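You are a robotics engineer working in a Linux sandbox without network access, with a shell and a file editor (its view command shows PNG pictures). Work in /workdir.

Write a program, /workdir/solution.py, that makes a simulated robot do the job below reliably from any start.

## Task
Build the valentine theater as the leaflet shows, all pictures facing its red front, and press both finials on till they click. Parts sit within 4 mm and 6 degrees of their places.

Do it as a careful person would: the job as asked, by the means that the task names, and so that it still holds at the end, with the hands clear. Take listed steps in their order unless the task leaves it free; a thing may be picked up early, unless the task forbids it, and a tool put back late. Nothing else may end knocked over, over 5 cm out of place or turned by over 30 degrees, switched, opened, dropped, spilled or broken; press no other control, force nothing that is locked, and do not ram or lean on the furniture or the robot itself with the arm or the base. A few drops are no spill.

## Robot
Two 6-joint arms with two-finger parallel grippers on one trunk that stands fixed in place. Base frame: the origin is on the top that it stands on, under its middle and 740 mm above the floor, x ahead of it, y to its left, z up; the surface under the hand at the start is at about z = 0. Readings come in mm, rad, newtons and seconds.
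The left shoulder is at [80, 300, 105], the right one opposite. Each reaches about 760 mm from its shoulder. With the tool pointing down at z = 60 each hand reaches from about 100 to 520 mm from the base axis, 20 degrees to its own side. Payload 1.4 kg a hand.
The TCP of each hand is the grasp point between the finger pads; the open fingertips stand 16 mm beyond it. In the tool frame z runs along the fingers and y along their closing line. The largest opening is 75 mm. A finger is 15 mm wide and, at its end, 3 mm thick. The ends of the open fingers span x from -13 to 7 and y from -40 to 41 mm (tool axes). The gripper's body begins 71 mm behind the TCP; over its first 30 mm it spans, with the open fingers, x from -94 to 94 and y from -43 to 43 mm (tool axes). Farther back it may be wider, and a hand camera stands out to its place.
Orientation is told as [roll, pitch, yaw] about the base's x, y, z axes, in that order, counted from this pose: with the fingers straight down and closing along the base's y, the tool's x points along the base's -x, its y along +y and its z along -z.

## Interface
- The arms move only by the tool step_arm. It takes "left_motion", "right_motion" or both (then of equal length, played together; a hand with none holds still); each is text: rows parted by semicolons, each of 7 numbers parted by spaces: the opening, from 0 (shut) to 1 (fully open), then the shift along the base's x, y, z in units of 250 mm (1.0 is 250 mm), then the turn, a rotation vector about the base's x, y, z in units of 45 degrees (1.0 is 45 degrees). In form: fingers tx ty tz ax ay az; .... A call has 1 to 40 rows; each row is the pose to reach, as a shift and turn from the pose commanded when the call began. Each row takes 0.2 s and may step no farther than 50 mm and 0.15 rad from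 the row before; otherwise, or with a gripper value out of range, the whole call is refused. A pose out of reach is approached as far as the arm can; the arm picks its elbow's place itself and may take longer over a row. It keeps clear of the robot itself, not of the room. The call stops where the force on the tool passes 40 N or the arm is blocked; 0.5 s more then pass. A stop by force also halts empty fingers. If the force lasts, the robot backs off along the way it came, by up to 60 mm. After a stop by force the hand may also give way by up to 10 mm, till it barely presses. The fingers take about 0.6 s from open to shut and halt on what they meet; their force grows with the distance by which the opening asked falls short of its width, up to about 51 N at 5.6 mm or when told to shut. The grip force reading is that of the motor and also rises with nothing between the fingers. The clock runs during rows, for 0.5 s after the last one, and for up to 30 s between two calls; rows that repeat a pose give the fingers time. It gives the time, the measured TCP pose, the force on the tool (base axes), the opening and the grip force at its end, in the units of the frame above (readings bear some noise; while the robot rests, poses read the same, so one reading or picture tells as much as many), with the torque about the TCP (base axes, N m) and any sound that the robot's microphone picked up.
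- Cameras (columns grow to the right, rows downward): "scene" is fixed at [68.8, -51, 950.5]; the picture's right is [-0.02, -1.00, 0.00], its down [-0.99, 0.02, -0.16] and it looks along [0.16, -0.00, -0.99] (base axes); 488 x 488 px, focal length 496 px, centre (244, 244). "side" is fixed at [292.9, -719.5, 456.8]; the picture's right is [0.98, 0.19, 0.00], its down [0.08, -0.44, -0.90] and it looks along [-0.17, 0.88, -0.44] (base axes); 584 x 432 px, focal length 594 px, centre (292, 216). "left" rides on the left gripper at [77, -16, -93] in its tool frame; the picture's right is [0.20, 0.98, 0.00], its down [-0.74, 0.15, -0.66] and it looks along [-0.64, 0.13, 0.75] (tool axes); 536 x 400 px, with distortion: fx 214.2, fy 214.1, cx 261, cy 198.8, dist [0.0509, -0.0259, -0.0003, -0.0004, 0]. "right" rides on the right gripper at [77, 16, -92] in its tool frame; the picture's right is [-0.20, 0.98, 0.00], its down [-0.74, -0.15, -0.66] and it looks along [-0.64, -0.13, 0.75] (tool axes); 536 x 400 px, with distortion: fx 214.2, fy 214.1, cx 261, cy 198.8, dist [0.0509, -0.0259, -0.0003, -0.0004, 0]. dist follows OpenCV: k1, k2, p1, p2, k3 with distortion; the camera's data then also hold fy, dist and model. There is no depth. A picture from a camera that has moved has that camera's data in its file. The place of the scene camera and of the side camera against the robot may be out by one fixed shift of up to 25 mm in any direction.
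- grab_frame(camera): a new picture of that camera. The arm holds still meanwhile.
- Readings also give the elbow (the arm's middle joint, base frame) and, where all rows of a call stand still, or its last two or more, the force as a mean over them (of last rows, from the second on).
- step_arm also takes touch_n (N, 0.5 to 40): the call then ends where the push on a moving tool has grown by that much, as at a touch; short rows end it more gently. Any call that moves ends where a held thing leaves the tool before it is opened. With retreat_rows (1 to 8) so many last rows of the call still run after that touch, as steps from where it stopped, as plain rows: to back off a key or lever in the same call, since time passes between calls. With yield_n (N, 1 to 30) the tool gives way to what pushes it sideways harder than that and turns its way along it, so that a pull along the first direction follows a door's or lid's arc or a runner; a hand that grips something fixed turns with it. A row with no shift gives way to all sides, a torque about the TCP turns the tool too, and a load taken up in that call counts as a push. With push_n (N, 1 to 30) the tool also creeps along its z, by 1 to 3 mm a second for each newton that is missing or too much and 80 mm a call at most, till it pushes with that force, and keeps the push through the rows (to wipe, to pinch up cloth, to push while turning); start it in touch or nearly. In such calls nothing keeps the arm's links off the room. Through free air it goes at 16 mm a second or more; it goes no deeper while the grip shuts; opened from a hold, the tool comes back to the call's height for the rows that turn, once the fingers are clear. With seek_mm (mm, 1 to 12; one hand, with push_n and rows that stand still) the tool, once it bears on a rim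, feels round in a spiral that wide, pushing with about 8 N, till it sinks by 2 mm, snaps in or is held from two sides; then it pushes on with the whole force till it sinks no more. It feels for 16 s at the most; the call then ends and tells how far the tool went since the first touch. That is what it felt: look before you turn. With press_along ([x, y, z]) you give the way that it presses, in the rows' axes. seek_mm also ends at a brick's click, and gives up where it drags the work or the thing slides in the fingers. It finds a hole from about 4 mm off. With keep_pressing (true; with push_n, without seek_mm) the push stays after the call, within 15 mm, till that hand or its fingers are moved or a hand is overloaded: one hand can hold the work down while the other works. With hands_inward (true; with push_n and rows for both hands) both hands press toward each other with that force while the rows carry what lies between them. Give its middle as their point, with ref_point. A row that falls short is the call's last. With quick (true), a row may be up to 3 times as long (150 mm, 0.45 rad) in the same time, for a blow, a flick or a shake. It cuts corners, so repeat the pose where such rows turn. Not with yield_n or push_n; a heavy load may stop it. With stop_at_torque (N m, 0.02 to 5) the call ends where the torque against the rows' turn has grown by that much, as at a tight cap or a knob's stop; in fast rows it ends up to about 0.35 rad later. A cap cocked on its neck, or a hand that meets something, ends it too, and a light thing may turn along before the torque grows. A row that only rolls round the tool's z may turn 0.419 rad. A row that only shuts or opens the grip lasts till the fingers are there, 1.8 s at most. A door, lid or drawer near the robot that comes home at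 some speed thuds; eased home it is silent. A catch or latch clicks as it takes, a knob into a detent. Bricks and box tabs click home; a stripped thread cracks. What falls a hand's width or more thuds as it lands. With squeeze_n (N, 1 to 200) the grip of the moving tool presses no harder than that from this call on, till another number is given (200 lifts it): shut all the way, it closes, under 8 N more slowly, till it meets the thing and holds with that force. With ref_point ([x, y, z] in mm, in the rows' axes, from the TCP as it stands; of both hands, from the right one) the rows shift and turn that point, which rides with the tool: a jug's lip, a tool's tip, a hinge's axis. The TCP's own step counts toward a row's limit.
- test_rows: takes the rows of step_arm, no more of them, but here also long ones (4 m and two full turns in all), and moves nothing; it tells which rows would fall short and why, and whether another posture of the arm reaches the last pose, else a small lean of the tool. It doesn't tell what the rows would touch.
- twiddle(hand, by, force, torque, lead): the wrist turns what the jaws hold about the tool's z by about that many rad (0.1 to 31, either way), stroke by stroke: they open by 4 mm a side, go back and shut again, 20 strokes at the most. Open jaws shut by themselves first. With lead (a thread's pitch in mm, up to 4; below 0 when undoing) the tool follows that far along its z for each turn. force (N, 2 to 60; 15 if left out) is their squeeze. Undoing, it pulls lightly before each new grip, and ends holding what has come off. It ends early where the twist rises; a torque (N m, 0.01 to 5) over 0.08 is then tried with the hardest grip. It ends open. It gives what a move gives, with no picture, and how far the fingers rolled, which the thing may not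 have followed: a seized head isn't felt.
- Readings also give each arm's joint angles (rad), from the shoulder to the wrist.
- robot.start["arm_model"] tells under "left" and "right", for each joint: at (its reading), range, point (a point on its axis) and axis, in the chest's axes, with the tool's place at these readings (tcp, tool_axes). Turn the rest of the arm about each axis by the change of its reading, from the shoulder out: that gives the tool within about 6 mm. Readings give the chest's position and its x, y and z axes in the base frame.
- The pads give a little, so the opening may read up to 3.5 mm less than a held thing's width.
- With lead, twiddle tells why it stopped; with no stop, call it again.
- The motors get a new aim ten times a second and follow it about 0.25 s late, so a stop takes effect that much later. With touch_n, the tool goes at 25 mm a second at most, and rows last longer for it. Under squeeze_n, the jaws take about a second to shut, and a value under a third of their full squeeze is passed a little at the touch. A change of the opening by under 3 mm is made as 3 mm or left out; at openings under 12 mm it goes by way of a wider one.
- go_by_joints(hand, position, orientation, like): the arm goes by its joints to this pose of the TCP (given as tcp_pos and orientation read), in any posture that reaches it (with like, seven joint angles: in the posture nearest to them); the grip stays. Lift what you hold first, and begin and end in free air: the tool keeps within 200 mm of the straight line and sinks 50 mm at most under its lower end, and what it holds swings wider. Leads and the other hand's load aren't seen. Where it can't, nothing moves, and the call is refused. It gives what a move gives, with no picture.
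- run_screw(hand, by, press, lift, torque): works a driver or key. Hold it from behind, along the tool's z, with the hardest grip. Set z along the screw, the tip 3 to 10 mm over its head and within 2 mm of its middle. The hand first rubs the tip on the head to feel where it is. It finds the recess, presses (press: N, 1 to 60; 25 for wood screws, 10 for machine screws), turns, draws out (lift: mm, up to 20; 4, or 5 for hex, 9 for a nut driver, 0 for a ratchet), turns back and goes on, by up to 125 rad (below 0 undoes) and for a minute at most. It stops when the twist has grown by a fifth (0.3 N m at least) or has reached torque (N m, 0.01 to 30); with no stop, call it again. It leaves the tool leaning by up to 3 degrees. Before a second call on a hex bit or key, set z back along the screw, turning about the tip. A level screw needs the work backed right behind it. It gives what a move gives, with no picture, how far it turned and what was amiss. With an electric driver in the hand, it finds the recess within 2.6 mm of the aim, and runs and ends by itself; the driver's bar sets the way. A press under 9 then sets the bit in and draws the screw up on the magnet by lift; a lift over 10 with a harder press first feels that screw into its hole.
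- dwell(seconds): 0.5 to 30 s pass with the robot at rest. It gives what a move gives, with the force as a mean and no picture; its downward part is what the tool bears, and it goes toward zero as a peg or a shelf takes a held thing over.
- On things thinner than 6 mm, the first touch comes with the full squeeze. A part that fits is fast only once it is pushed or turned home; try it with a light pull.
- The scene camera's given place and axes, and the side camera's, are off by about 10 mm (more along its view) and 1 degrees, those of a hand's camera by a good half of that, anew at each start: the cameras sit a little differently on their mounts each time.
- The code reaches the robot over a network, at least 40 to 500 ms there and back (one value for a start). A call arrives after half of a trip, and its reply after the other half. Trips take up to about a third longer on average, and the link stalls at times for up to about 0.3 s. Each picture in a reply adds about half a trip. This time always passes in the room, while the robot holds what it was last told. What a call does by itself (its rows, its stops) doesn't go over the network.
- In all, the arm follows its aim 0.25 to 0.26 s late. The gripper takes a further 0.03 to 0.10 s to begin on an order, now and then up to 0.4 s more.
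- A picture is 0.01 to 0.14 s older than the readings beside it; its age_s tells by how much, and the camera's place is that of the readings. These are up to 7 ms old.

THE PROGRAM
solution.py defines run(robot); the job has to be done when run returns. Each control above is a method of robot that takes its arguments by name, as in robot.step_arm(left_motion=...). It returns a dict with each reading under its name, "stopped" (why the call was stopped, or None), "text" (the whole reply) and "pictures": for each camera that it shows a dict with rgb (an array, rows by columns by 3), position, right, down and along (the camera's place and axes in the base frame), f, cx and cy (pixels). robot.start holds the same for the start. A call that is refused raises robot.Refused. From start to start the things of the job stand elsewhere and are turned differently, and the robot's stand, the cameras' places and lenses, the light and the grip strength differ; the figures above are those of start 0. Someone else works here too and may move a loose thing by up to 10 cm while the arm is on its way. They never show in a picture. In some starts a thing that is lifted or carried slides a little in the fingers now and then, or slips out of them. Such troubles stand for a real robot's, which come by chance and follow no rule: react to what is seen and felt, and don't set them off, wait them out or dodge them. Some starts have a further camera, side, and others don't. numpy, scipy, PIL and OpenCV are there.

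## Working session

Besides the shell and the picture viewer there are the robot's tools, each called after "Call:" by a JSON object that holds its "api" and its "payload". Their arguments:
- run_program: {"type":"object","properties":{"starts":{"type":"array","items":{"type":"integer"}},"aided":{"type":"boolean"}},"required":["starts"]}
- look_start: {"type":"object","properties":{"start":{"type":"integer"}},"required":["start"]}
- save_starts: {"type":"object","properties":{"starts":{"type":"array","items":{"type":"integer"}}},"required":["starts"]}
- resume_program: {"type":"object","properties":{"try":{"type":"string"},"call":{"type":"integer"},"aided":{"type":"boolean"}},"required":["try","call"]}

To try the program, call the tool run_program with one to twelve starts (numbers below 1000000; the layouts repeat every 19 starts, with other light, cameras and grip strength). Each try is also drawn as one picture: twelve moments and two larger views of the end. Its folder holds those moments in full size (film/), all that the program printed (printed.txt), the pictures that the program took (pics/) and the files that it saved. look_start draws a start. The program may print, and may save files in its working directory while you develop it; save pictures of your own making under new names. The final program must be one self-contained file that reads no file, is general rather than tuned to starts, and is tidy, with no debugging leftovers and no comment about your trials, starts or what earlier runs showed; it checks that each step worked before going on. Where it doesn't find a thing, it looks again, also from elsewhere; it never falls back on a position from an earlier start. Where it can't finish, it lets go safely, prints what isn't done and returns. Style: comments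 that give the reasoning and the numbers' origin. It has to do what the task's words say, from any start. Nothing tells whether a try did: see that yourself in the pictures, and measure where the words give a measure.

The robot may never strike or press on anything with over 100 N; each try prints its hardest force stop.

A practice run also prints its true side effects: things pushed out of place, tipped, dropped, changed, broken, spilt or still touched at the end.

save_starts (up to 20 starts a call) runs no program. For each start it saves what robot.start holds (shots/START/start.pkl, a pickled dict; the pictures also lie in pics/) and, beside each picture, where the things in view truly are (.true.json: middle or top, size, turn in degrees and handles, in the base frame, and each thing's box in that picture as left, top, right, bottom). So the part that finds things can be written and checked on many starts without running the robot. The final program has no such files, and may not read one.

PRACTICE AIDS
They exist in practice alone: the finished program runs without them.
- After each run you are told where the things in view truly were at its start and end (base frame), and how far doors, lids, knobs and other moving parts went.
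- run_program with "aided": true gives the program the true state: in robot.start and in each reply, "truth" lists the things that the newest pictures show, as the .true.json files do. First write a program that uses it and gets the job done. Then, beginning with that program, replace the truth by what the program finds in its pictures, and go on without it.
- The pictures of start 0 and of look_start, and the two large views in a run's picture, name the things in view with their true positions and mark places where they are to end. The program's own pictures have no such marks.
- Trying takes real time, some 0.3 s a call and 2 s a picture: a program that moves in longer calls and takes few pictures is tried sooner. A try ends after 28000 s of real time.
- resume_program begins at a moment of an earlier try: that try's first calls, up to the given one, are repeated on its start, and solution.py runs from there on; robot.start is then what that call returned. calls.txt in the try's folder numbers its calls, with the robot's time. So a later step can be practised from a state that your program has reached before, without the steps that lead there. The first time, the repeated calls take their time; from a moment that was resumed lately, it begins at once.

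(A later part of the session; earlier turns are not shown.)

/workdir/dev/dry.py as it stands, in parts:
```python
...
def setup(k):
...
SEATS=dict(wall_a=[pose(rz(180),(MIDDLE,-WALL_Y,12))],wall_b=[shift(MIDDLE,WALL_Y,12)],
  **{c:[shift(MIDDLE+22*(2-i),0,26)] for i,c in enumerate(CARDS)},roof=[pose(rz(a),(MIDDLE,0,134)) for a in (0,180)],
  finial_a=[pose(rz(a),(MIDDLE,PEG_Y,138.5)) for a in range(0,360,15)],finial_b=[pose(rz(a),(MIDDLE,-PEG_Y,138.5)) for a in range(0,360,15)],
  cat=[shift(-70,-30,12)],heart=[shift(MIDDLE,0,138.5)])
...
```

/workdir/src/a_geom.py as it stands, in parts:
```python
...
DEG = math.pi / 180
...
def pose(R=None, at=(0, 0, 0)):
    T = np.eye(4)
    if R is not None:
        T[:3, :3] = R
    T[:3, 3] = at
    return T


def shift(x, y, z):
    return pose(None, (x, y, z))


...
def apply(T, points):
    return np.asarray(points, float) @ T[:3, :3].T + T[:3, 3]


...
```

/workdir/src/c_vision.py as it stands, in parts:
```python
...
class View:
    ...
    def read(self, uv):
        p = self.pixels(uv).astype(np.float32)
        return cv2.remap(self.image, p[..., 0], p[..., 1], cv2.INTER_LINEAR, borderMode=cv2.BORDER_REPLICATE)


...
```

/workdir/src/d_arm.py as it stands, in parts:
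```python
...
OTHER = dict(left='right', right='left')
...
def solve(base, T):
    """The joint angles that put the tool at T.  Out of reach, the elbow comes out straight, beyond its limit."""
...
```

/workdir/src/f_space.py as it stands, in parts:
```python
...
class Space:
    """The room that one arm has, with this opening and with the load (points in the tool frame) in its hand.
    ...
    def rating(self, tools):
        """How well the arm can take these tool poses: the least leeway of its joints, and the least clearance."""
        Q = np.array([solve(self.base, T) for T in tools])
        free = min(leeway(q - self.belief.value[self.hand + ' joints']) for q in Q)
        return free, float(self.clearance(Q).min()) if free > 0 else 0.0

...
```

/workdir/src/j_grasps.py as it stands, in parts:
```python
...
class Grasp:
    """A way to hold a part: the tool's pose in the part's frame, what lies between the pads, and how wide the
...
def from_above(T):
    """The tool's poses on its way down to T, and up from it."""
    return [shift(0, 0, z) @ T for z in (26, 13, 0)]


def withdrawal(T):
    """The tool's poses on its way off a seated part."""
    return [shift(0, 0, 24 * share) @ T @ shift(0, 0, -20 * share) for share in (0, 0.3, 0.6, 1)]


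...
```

```bash
cd /workdir && cat > dev/t20.py <<'E'
exec(open('/workdir/dev/dry.py').read().split("if __name__")[0])
for k,part in ((0,'finial_b'),(1,'finial_a'),(6,'finial_a'),(8,'finial_a'),(9,'finial_a'),(7,'finial_a')):
    b=setup(k)
    for p,s in SEATS.items():
        if p==part: break
        b.value[p]=s[0]
    P=b.pose(part); print(k,apply(P,(0,0,24.4)),'ball toward',round(math.atan2(P[1,2],P[0,2])/DEG), 'other',b.pose('finial_b')[:3,3])
    for h in ['right']:
      for c,t in ((0,75),(0,95),(0,115),(180,-75),(180,-95),(180,-115),(0,55)):
        g=Grasp(c,t,(0,0,BALL_Z),20,36,deep=9); T=P@g.T
        r=[Space(b,h,36,without=[OTHER[h],part,*w]).rating(from_above(T)) for w in ([],['cat'],['cat','finial_b'],['cat','finial_b','stage'])]
        print('   ',h,c,t,'down %.2f'%T[2,2],'free %.2f'%r[0][0],np.round([x[1] for x in r],1),solve(b.value[h+' base'],T))
E
python3 dev/t20.py
```

```text
0 [ -61.91 -152.11   16.32] ball toward -105 other [ -55.62 -128.66   13.94]
    right 0 75 down -0.99 free -0.18 [0. 0. 0. 0.] [ 0.41 -0.34  2.56  0.84 -0.14  2.25]
    right 0 95 down -0.98 free -0.40 [0. 0. 0. 0.] [ 0.64 -0.1   2.31  1.09  0.1   2.48]
    right 0 115 down -0.86 free -0.60 [0. 0. 0. 0.] [0.78 0.2  2.06 1.36 0.25 2.67]
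    right 180 -75 down -0.99 free 0.58 [-7.6 -7.6 -7.6 -7.6] [ 0.7  -0.1   2.32  0.8  -0.11 -0.6 ]
    right 180 -95 down -0.98 free 0.38 [-27.2 -27.2 -27.2 -27.2] [ 0.83  0.2   2.07  1.05  0.07 -0.48]
    right 180 -115 down -0.86 free 0.13 [-48. -48. -48. -48.] [ 0.9   0.52  1.82  1.31  0.19 -0.36]
    right 0 55 down -0.87 free 0.06 [-16. -16. -16. -16.] [ 0.12 -0.43  2.76  0.62 -0.47  2.01]
1 [ -59.68 -134.62   16.32] ball toward 120 other [-126. -125.    6.]
    right 0 75 down -0.99 free 0.44 [-7.2 -7.2 -7.2 -7.2] [ 0.95  0.32  1.9   1.    0.13 -1.14]
    right 0 95 down -0.98 free 0.52 [-10.3 -10.3 -10.3 -10.3] [ 0.77  0.2   2.    0.91 -0.19 -1.32]
    right 0 115 down -0.86 free 0.52 [0. 0. 0. 0.] [ 0.57  0.19  2.05  0.9  -0.54 -1.52]
    right 180 -75 down -0.99 free 0.34 [2.8 2.8 2.8 2.8] [0.69 0.2  2.   0.98 0.15 1.74]
    right 180 -95 down -0.98 free 0.54 [-6.4 -6.4 -6.4 -6.4] [ 0.49  0.21  2.06  0.89 -0.19  1.53]
    right 180 -115 down -0.86 free 0.55 [0. 0. 0. 0.] [ 0.32  0.33  2.07  0.88 -0.53  1.33]
    right 0 55 down -0.87 free 0.30 [-7.4 -7.4 -7.4 -7.4] [ 1.09  0.52  1.77  1.15  0.41 -0.95]
6 [ -80.89 -112.91   16.32] ball toward -15 other [-128. -125.    6.]
    right 0 75 down -0.99 free 0.43 [-2.5 -2.5 -2.5 -2.5] [ 0.45  0.06  2.23  1.   -0.12  0.7 ]
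    right 0 95 down -0.98 free 0.50 [-8.1 -8.1 -8.1 -8.1] [ 0.64 -0.2   2.4   0.85  0.13  0.9 ]
    right 0 115 down -0.86 free 0.35 [-6.3 -6.3 -6.3 -6.3] [ 0.92 -0.37  2.54  0.76  0.48  1.13]
    right 180 -75 down -0.99 free -0.10 [0. 0. 0. 0.] [ 0.75 -0.2   2.4   1.05 -0.15 -2.14]
    right 180 -95 down -0.98 free 0.22 [0.3 0.3 2.8 2.8] [ 1.06 -0.33  2.55  0.89  0.16 -1.83]
    right 180 -115 down -0.86 free 0.25 [0.  0.  1.7 1.7] [ 1.37 -0.24  2.65  0.78  0.51 -1.5 ]
    right 0 55 down -0.87 free 0.24 [1.7 1.7 1.7 1.7] [ 0.33  0.37  2.04  1.19 -0.28  0.53]
8 [ -77.68 -149.38   16.32] ball toward -120 other [-126. -125.    6.]
    right 0 75 down -0.99 free -0.19 [0. 0. 0. 0.] [ 0.16 -0.32  2.54  0.83 -0.13  2.26]
    right 0 95 down -0.98 free -0.41 [0. 0. 0. 0.] [ 0.38 -0.08  2.3   1.08  0.11  2.48]
    right 0 115 down -0.86 free -0.60 [0. 0. 0. 0.] [0.52 0.23 2.04 1.37 0.25 2.67]
    right 180 -75 down -0.99 free 0.60 [-6.4 -6.4 -6.4 -6.4] [ 0.45 -0.08  2.3   0.8  -0.1  -0.59]
    right 180 -95 down -0.98 free 0.38 [-26.9 -26.9 -26.9 -26.9] [ 0.56  0.23  2.05  1.05  0.08 -0.48]
    right 180 -115 down -0.86 free 0.13 [-45.9 -45.9 -45.9 -45.9] [ 0.64  0.54  1.8   1.32  0.19 -0.36]
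    right 0 55 down -0.87 free 0.04 [-12.9 -12.9 -12.9 -12.9] [-0.12 -0.41  2.75  0.6  -0.47  2.03]
9 [ -91.36 -145.     16.32] ball toward 180 other [-126. -125.    6.]
    right 0 75 down -0.99 free -0.10 [0. 0. 0. 0.] [ 1.01 -0.08  2.35  0.79  0.12 -2.14]
    right 0 95 down -0.98 free -0.30 [0. 0. 0. 0.] [ 0.81  0.1   2.11  1.07 -0.15 -2.34]
    right 0 115 down -0.86 free -0.51 [0. 0. 0. 0.] [ 0.67  0.37  1.85  1.38 -0.33 -2.55]
    right 180 -75 down -0.99 free 0.61 [2.8 2.8 2.8 2.8] [0.75 0.1  2.12 0.82 0.1  0.74]
    right 180 -95 down -0.98 free 0.35 [-0.4 -0.4 -0.4 -0.4] [ 0.62  0.37  1.86  1.08 -0.12  0.61]
    right 180 -115 down -0.86 free 0.07 [-8.1 -8.1 -8.1 -8.1] [ 0.55  0.66  1.59  1.38 -0.28  0.48]
    right 0 55 down -0.87 free 0.08 [0.  0.  1.7 1.7] [ 1.23 -0.12  2.55  0.53  0.46 -1.96]
7 [ -71.68 -134.62   16.32] ball toward 120 other [-126. -125.    6.]
    right 0 75 down -0.99 free 0.44 [-2.9 -2.9 -2.9 -2.9] [ 0.98  0.3   1.93  0.99  0.13 -1.11]
    right 0 95 down -0.98 free 0.53 [-6. -6. -6. -6.] [ 0.8   0.17  2.04  0.9  -0.19 -1.29]
    right 0 115 down -0.86 free 0.55 [0.8 0.8 0.8 0.8] [ 0.59  0.15  2.1   0.88 -0.54 -1.49]
    right 180 -75 down -0.99 free 0.31 [2.8 2.8 2.8 2.8] [0.71 0.17 2.04 0.98 0.15 1.76]
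    right 180 -95 down -0.98 free 0.52 [2.8 2.8 2.8 2.8] [ 0.51  0.17  2.11  0.88 -0.19  1.55]
    right 180 -115 down -0.86 free 0.57 [1.7 1.7 1.7 1.7] [ 0.33  0.29  2.12  0.86 -0.53  1.35]
    right 0 55 down -0.87 free 0.29 [0.1 0.1 0.1 1.7] [ 1.12  0.51  1.79  1.15  0.4  -0.92]
```

```bash
cd /workdir && cat > dev/t21.py <<'E'
exec(open('/workdir/dev/dry.py').read().split("if __name__")[0])
for k,part in ((5,'blue'),):
    b=setup(k)
    for p,s in SEATS.items():
        if p==part: break
        b.value[p]=s[0]
    for h,c in (('right',90),('left',-90)):
      sp=Space(b,h,15,without=[OTHER[h],part]); print(h,sp.base[:3,3])
      for t in (35,45,55,65):
       for y in (-45,0,45):
        g=Grasp(c,t,(0,y,98),3,15); T=b.pose(part)@g.T; S=SEATS[part][0]@g.T
        print('   ',t,y,'pick',np.round(sp.rating(from_above(T)),2),solve(sp.base,from_above(T)[0])[2:],'seat',np.round(sp.rating(withdrawal(S)),2),solve(sp.base,shift(0,0,122)@S)[2:])
E
python3 dev/t21.py
```

```text
right [-285.  -440.   103.4]
    35 -45 pick [ 0.33 15.64] [ 1.27  1.2  -0.58 -1.15] seat [0.12 0.6 ] [ 0.24  1.6  -0.44 -0.7 ]
    35 0 pick [ 0.37 14.95] [ 1.19  1.17 -0.55 -1.04] seat [-0.24  0.  ] [ 0.24  1.54 -0.41 -0.64]
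    35 45 pick [ 0.38 14.93] [ 1.06  1.16 -0.53 -0.93] seat [-0.24  0.  ] [ 0.24  1.48 -0.38 -0.58]
    45 -45 pick [ 0.45 15.18] [ 1.4   1.09 -0.75 -1.18] seat [0.59 0.  ] [ 0.24  1.47 -0.57 -0.67]
    45 0 pick [ 0.53 13.26] [ 1.36  1.   -0.72 -1.04] seat [0.34 8.56] [ 0.24  1.4  -0.53 -0.6 ]
    45 45 pick [ 0.59 13.24] [ 1.28  0.95 -0.69 -0.92] seat [-0.24  0.  ] [ 0.24  1.34 -0.5  -0.54]
    55 -45 pick [ 0.57 15.48] [ 1.52  0.97 -0.93 -1.2 ] seat [  0.82 -14.43] [ 0.8   1.04 -0.7  -0.6 ]
    55 0 pick [ 0.64 10.  ] [ 1.51  0.83 -0.9  -1.03] seat [  0.73 -14.44] [ 0.31  1.21 -0.65 -0.53]
    55 45 pick [0.69 9.98] [ 1.47  0.72 -0.85 -0.88] seat [ 0.5  -1.91] [ 0.24  1.17 -0.6  -0.48]
    65 -45 pick [ 0.42 14.8 ] [ 1.63  0.83 -1.11 -1.19] seat [  0.69 -20.07] [ 1.2   0.63 -0.82 -0.5 ]
    65 0 pick [0.47 5.46] [ 1.67  0.61 -1.06 -0.97] seat [  0.76 -20.09] [ 1.02  0.63 -0.76 -0.43]
    65 45 pick [0.53 5.44] [ 1.66  0.45 -1.01 -0.79] seat [ 0.82 -3.97] [ 0.75  0.7  -0.7  -0.38]
left [-285.   160.   103.4]
    35 -45 pick [-0.24  0.  ] [0.24 1.42 0.46 0.74] seat [0.27 1.06] [0.71 1.68 0.57 1.1 ]
    35 0 pick [ 0.26 -8.42] [0.73 1.22 0.49 0.81] seat [ 0.2  29.77] [0.8  1.73 0.59 1.24]
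    35 45 pick [ 0.37 15.47] [0.98 1.16 0.52 0.89] seat [0.11 0.6 ] [0.82 1.81 0.61 1.39]
    45 -45 pick [0.39 5.2 ] [0.87 0.96 0.6  0.7 ] seat [0.38 0.23] [0.97 1.51 0.74 1.13]
    45 0 pick [  0.61 -24.96] [1.09 0.92 0.63 0.78] seat [ 0.26 19.93] [0.98 1.62 0.77 1.29]
    45 45 pick [ 0.6  14.93] [1.23 0.93 0.67 0.88] seat [0.12 0.  ] [0.95 1.76 0.78 1.47]
    55 -45 pick [0.72 2.99] [1.2  0.62 0.73 0.64] seat [ 0.49 -1.91] [1.17 1.35 0.92 1.14]
    55 0 pick [  0.76 -24.23] [1.34 0.63 0.78 0.72] seat [ 0.3  11.07] [1.13 1.54 0.95 1.35]
    55 45 pick [ 0.71 14.64] [1.44 0.69 0.83 0.83] seat [0.1 0. ] [1.05 1.75 0.96 1.57]
    65 -45 pick [0.69 5.03] [1.46 0.27 0.85 0.53] seat [ 0.42 -3.97] [1.35 1.19 1.1  1.13]
    65 0 pick [  0.62 -25.36] [1.57 0.31 0.91 0.62] seat [0.3  0.89] [1.26 1.48 1.13 1.41]
    65 45 pick [0.56 0.65] [1.64 0.39 0.98 0.73] seat [0.01 0.  ] [1.14 1.79 1.13 1.72]
```

```bash
cd /workdir; ls; ls src dev; wc -l src/*.py; cat src/a_geom.py src/b_model.py
```

```text
dev
pics
runs
shots
solution.py
src
start0
tmp
dev:
build.py
cal.pkl
colours.py
dbg.py
dry.py
exp1.py
exp2.py
exp3.py
g.pkl
geo.py
harness.py
kin.py
lib.py
mont.py
old_handover.py
ortho.py
show.py
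t1.py
t10.py
t11.py
t12.py
t13.py
t14.py
t15.py
t16.py
t17.py
t18.py
t19.py
t2.py
t20.py
t21.py
t3.py
t4.py
t5.py
t6.py
t7.py
views.pkl
vis.py

src:
a_geom.py
b_model.py
c_vision.py
d_arm.py
e_belief.py
f_space.py
g_hands.py
h_survey.py
i_eyes.py
j_grasps.py
   98 src/a_geom.py
  184 src/b_model.py
  244 src/c_vision.py
   75 src/d_arm.py
  192 src/e_belief.py
  118 src/f_space.py
  104 src/g_hands.py
   55 src/h_survey.py
   77 src/i_eyes.py
  120 src/j_grasps.py
 1267 total
"""Builds the valentine theater.

The arms' readings are off by millimetres and degrees, and the parts fit with about 0.4 mm to a side.  So all
is measured by eye: a model of the kit is laid over the edges in every picture, and one Kalman filter learns
from that where the parts are and how each arm errs.  What is left over is found by feel.

Lengths are in mm.  Places are told in the board's frame: the origin on the table under the board's middle,
x from the red front toward the leaflet, y to the left, z up.  A part's own frame has its origin in the middle
of its foot, and the board's axes when it stands with its picture to the front.
"""
import copy
import itertools
import math

import cv2
import numpy as np
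from scipy.ndimage import gaussian_filter1d
from scipy.spatial import ConvexHull
from scipy.spatial.transform import Rotation

# ---------------------------------------------------------------- poses
# A pose is a 4 x 4 matrix; a twist is a shift and a rotation vector, six numbers.

DEG = math.pi / 180
DOWN = np.diag([-1.0, 1.0, -1.0])  # the tool's axes with the fingers straight down


def rot(vector):
    return cv2.Rodrigues(np.asarray(vector, float))[0]


def rx(degrees):
    return rot([degrees * DEG, 0, 0])


def ry(degrees):
    return rot([0, degrees * DEG, 0])


def rz(degrees):
    return rot([0, 0, degrees * DEG])


def pose(R=None, at=(0, 0, 0)):
    T = np.eye(4)
    if R is not None:
        T[:3, :3] = R
    T[:3, 3] = at
    return T


def shift(x, y, z):
    return pose(None, (x, y, z))


def inv(T):
    return pose(T[:3, :3].T, -T[:3, :3].T @ T[:3, 3])


def apply(T, points):
    return np.asarray(points, float) @ T[:3, :3].T + T[:3, 3]


def nudge(T, twist):
    """T shifted, and turned about its own origin."""
    return pose(rot(twist[3:]) @ T[:3, :3], T[:3, 3] + twist[:3])


def gap(A, B):
    """The twist that nudges B onto A."""
    return np.r_[A[:3, 3] - B[:3, 3], Rotation.from_matrix(A[:3, :3] @ B[:3, :3].T).as_rotvec()]


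def carry(arm):
    """Turns a twist about one point into the twist about a second point, which lies at arm from the first."""
    M = np.eye(6)
    M[:3, 3:] = [[0, arm[2], -arm[1]], [-arm[2], 0, arm[0]], [arm[1], -arm[0], 0]]
    return M


def both(R):
    """Turns a twist's two halves by R."""
    return np.kron(np.eye(2), R)


def spread(mm, degrees):
    """The covariance of a twist with these standard deviations (one for all axes, or three)."""
    return np.diag(np.r_[np.ones(3) * mm, np.ones(3) * degrees * DEG] ** 2)


def heading(T):
    return math.atan2(T[1, 0], T[0, 0]) / DEG


def norm(vector):
    return float(np.linalg.norm(vector))


# ---------------------------------------------------------------- the kit and the hand
# Sizes were measured by fitting these shapes to many close views.  Colours need only be about right: they
# tell which way an edge's contrast goes.

COLOURS = dict(table=(158, 147, 130), room=(165, 158, 143), paper=(210, 201, 180), black=(80, 77, 73),
               board=(196, 172, 132), holder=(178, 155, 118), stage=(200, 160, 114), slot=(122, 94, 70),
               red=(172, 77, 78), hole=(85, 58, 54), wall=(248, 229, 196), hearts=(227, 199, 186),
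               groove=(95, 86, 75), peg=(215, 160, 100), gold=(165, 127, 65), heart=(227, 193, 112),
               rim=(200, 188, 170), back=(175, 150, 122), pink=(235, 188, 180), yellow=(215, 188, 105),
               curtain=(155, 72, 74), blue=(150, 190, 212), green=(112, 143, 108),
               cat=(218, 202, 185), cut=(160, 148, 132), dress=(172, 80, 90))


class Solid:
    """The convex hull of some points.  Without a colour it only hides what is behind it.  Of a smooth one
    just the outline shows.  xp='red' paints the face that looks along +x, yn='red' the one along -y."""

    def __init__(self, points, colour, smooth=False, edges=True, **faces):
        self.points = np.array(points, float)
        hull = ConvexHull(self.points)
        _, first, face = np.unique(np.round(hull.equations, 4) + 0.0, axis=0, return_index=True, return_inverse=True)
        self.normals, self.offsets = hull.equations[first, :3], hull.equations[first, 3]
        self.smooth, self.painted = smooth, colour is not None
        self.colours = np.tile(np.array(COLOURS[colour or 'black'], float), (len(first), 1))
        for (axis, sign), paint in faces.items():
            self.colours[self.normals[:, 'xyz'.index(axis)] * (1 if sign == 'p' else -1) > 0.9] = COLOURS[paint]
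        face = face.ravel()
        found = [(*np.delete(corners, k), face[i], face[j]) for i, corners in enumerate(hull.simplices)
                 for k, j in enumerate(hull.neighbors[i]) if face[i] < face[j]]
        self.edges = np.array(found if edges and self.painted else [], int).reshape(-1, 4)  # 2 points, 2 faces


def box(xs, ys, zs, colour, **more):
    return Solid([(x, y, z) for x in xs for y in ys for z in zs], colour, **more)


def lathe(profile, colour, x=0, y=0, sides=16):
    """An upright round solid from (radius, height) pairs."""
    turns = np.arange(sides) * 2 * math.pi / sides
    return Solid([(x + r * math.cos(a), y + r * math.sin(a), z) for r, z in profile for a in turns], colour, smooth=True)


def cutout(outline, colour, xs=(-1.5, 1.5), **more):
    """A convex piece of sheet, or of the print on it, from its (y, z) outline."""
    return Solid([(x, y, z) for y, z in outline for x in xs], colour, **more)


class Shape:
    """What a thing looks like (solids), and the boxes (x, y and z ranges) that the arms keep clear of."""

    def __init__(self, solids, *boxes):
        self.solids = solids
        self.boxes = np.array(boxes, float).reshape(-1, 3, 2)
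        grids = [np.meshgrid(*[np.linspace(a, b, 2 + int((b - a) / 16)) for a, b in ranges]) for ranges in self.boxes]
        self.cloud = np.concatenate([np.stack(g, -1).reshape(-1, 3) for g in grids]) if 0 < self.boxes.size < 20 else None


BOARD_TOP, SLOT_FLOOR, STAGE_TOP, WALL_TOP, ROOF_TOP = 6.0, 12.0, 26.0, 134.0, 138.5
MIDDLE, WALL_Y, PEG_Y, GROOVE_STEP = 10.1, 63.5, 66.1, 22.0  # of the built theater
BALL_Z = 24.4  # the middle of a finial's ball
RACK = dict(pink=-25, yellow=13, curtain=51, blue=89, green=127)  # x of the cards' holders, which are at y = -195
CARDS = ('blue', 'yellow', 'green', 'pink', 'curtain')  # the leaflet's steps 3 to 7, from the back to the front


def stage_shape():
    # The top edges are rounded, so the slots' rims show 0.8 mm under the top.
    z, y0, y1, x0, x1 = (SLOT_FLOOR, 25.2), 56.64, 70.36, -51.9, 72.1
    return Shape([box((-86, 82), (-82, 82), (BOARD_TOP, SLOT_FLOOR), 'stage'),
                  box((-72, x1), (-y1, y1), (BOARD_TOP, SLOT_FLOOR + 0.05), 'slot', edges=False),
                  box((x0, x1), (-y0, y0), z, 'stage', yp='slot', yn='slot'),
                  box((x1, 82), (-y1, y1), z, 'stage', xn='slot'),
                  box((x0, 82), (y1, 82), z, 'stage', yn='slot'),
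                  box((x0, 82), (-82, -y1), z, 'stage', yp='slot'),
                  box((-86, x0), (-18.5, 82), z, 'red', yn='hole', xp='hole'),
                  box((-86, x0), (-82, -41.5), z, 'red', yp='hole', xp='hole'),
                  box((-86, -71.85), (-41.5, -18.5), z, 'red', xp='hole'),
                  box((-68.3, x0), (-41.5, -18.5), z, 'red', xn='hole')],
                 ((-86, 82), (-82, 82), (BOARD_TOP, STAGE_TOP)))


def board_shape():
    solids = [box((-160, 160), (-300, 300), (0, BOARD_TOP), 'board')]
    for s in (-1, 1):
        solids += [box((37, 107), (y + 7.8 * s, y + 15.6 * s), (BOARD_TOP, 16.7), 'holder') for y in (150, 230)]
        solids += [box((x + 2.1 * s, x + 8.1 * s), (y - 11, y + 11), (BOARD_TOP, 18.1), 'holder')
                   for x in RACK.values() for y in (-240, -150)]
        solids += [box((-100 + 2.1 * s, -100 + 8.1 * s), (y - 14, y + 14), (BOARD_TOP, 16), 'holder', edges=False)
                   for y in (-188, -262)]
    return Shape(solids, ((-160, 160), (-300, 300), (0, BOARD_TOP)), ((37, 107), (134, 246), (0, 17)),
                 ((-33, 135), (-251, -139), (0, 19)), ((-108, -92), (-276, -174), (0, 16)))


def wall_shape():
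    cuts = [-61.9] + [k * GROOVE_STEP + s * 1.68 for k in range(-2, 3) for s in (-1, 1)] + [61.9]
    ribs = [box(cuts[2 * k:2 * k + 2], (-6.44, -0.8), (15, 122.3), 'wall',
                xn='groove' if k > 0 else 'wall', xp='groove' if k < 5 else 'wall') for k in range(6)]
    return Shape(ribs + [box((-61.9, 61.9), (-0.8, 6.72), (0, 122.3), 'wall', yp='hearts', yn='groove'),
                         box((-61.9, 61.9), (-6.44, -0.8), (0, 15), 'wall', zp='groove'),
                         lathe([(3.55, 122.3), (3.55, 136.5), (2.8, 138.8), (1.2, 140)], 'peg', y=2.6)],
                 ((-62, 62), (-6.5, 6.5), (0, 122)), ((-3.5, 3.5), (-1, 6), (122, 140)))


def roof_shape():
    z = (4.45, 20)
    return Shape([box((-65.9, 65.9), (-80.2, 80.2), (0, 4.45), 'red'),
                  box((-8.9, 8.9), (10.3, 30.1), z, 'red', yn='hole'), box((-8.9, 8.9), (-30.1, -10.3), z, 'red', yp='hole'),
                  box((1.9, 8.9), (-10.3, 10.3), z, 'red', xn='hole'), box((-8.9, -1.9), (-10.3, 10.3), z, 'red', xp='hole'),
                  box((-1.9, 1.9), (-10.3, 10.3), (4.45, 4.6), 'hole', edges=False)]
                 + [lathe([(4.36, 3), (4.36, 4.47)], 'slot', y=y) for y in (-66.2, 66.2)],
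                 ((-66, 66), (-80, 80), (0, 4.5)), ((-9, 9), (-30, 30), (4.5, 20.5)))


def card_shape(colour):
    return Shape([box((-1.5, 1.5), (-62, 62), (0, 108.1), 'rim', xn=colour, xp='back')], ((-1.5, 1.5), (-62, 62), (0, 108)))


def finial_shape():
    ball = [(9.95 * math.sin(a), BALL_Z - 9.95 * math.cos(a)) for a in np.radians(np.arange(30, 180, 20))]
    return Shape([lathe(ball, 'gold'), lathe([(8, 0), (8, 13), (5.3, 17)], 'gold')],
                 ((-7, 7), (-7, 7), (0, 15)), ((-9.5, 9.5), (-9.5, 9.5), (15, 34)))


def cat_shape():
    def mirrored(*half):
        return [(s * y, z) for y, z in half for s in (-1, 1)]

    sheet = (mirrored((11, 0), (11, 18.9)), mirrored((4.9, 18.9), (4.9, 29)), mirrored((7, 29), (10, 32), (9.2, 45)),
             mirrored((9.2, 45), (11.4, 49.5), (8.3, 58)), mirrored((7.4, 58), (7.4, 67)),
             [(9.6, 66.5), (9, 71.5), (2, 74.5), (-6, 74), (-11.2, 70), (-9.5, 67)], [(-8, 29), (-12, 30), (-13.3, 36), (-9, 38)])
    printed = ((mirrored((6.5, 30.2), (8.9, 33), (8, 45)), 'dress'), (mirrored((8, 45), (10.1, 49.3), (7.3, 56.5), (4.5, 58)), 'dress'),
               (mirrored((5.9, 40.7), (5.9, 50.2)), 'cat'), (mirrored((1.3, 50.2), (4.2, 58.1)), 'cat'),
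               ([(8.3, 67.8), (7, 71.5), (1, 73.2), (-5.5, 72.6), (-9.7, 70), (-9, 68.8)], 'dress'))
    return Shape([cutout(piece, 'cut', xn='cat', xp='back') for piece in sheet]
                 + [cutout(piece, colour, (-1.52 - 0.01 * k, -1.5)) for k, (piece, colour) in enumerate(printed)],
                 ((-1.5, 1.5), (-11.4, 11.4), (0, 75)))


def heart_shape():
    lobe = [(11.7 + 13.1 * math.cos(a), 45.2 + 13.1 * math.sin(a)) for a in np.radians(np.linspace(-43, 150, 10))] + [(0, 14)]
    return Shape([cutout([(-10, 0), (10, 0), (10, 25), (-10, 25)], 'heart')]
                 + [cutout([(s * y, z) for y, z in lobe], 'heart') for s in (-1, 1)],
                 ((-1.5, 1.5), (-10, 10), (0, 26)), ((-1.5, 1.5), (-25, 25), (26, 58.5)))


SHAPES = dict(board=board_shape(), stage=stage_shape(), wall_a=wall_shape(), wall_b=wall_shape(), roof=roof_shape(),
              finial_a=finial_shape(), finial_b=finial_shape(), cat=cat_shape(), heart=heart_shape(),
              **{colour: card_shape(colour) for colour in CARDS})
# The table, the room's wall behind the leaflet, and the cloth to the left of the board.
SHAPES['room'] = Shape([box((-450, 420), (-700, 700), (-20, 0), 'table', edges=False)],
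                       ((-900, 900), (-900, 900), (-50, 0)), ((400, 450), (-900, 900), (0, 900)),
                       ((-140, 160), (335, 540), (0, 55)), ((330, 375), (-215, 215), (0, 265)))
# The leaflet, in a frame whose x runs up its slope.
SHAPES['leaflet'] = Shape([box((0, 325), (-210, 210), (-3, 0), 'paper', edges=False)], ((0, 327), (-220, 220), (-40, 2)))
LEAFLET = pose(ry(-54.2), (168, 0, 0))

# A finger's cross-sections in the tool frame: z, then its x range, then its y range outward from the pad.
FINGER = np.array([(13.6, -6, 6.5, -0.2, 2.3), (-13.7, -28, 7.1, 0.5, 6.8), (-32, -43.7, 7.2, 1.4, 14.4),
                   (-53.4, -90, 7.3, 2.3, 23.2)])


def finger_solids(side):
    return [Solid([(x, side * y, z) for z, *ranges in FINGER[k:k + 2] for x in ranges[:2] for y in ranges[2:]], 'black')
            for k in range(3)] + [box((-95, 8), (side * 2, side * 26), (-72, -52), None)]


def finger_cloud():
    """Points on the finger that lies on the tool's +y side."""
    points = []
    for z in (15.5, 9, 2, -5, -13, -22, -32, -42, -52, -62):
        back, front, inner, outer = (np.interp(-z, -FINGER[:, 0], FINGER[:, k]) for k in range(1, 5))
        points += [(x, y, z) for x in np.linspace(back, front, 2 + int((front - back) / 14)) for y in (inner, outer)]
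    return np.array(points)


FINGERS = {side: finger_solids(side) for side in (-1, 1)}
FINGER_CLOUD = finger_cloud()
PALM = [box((-94, 8), (-47, 47), (-90, -59), None), box((-88, -12), (-31, 31), (-200, -90), None)]
STALK = [Solid([(x + a, y + b, z + c) for x, y, z, r in ((-15, 0, -127, 6), (82, 0, -112, 28))
                for a in (-r, r) for b in (-r, r) for c in (-r, r)], None)]
# Balls (x, y, z, radius) round the rails, the motor and the camera's stalk.
PALM_BALLS = np.array([(x, y, -75, 16) for x in (-78, -55, -32, -9) for y in (-31, -10, 10, 31)]
                      + [(-44, 0, -105, 33), (-44, 0, -135, 33), (-80, 0, -103, 19), (10, 0, -123, 13), (40, 0, -118, 16)], float)
```

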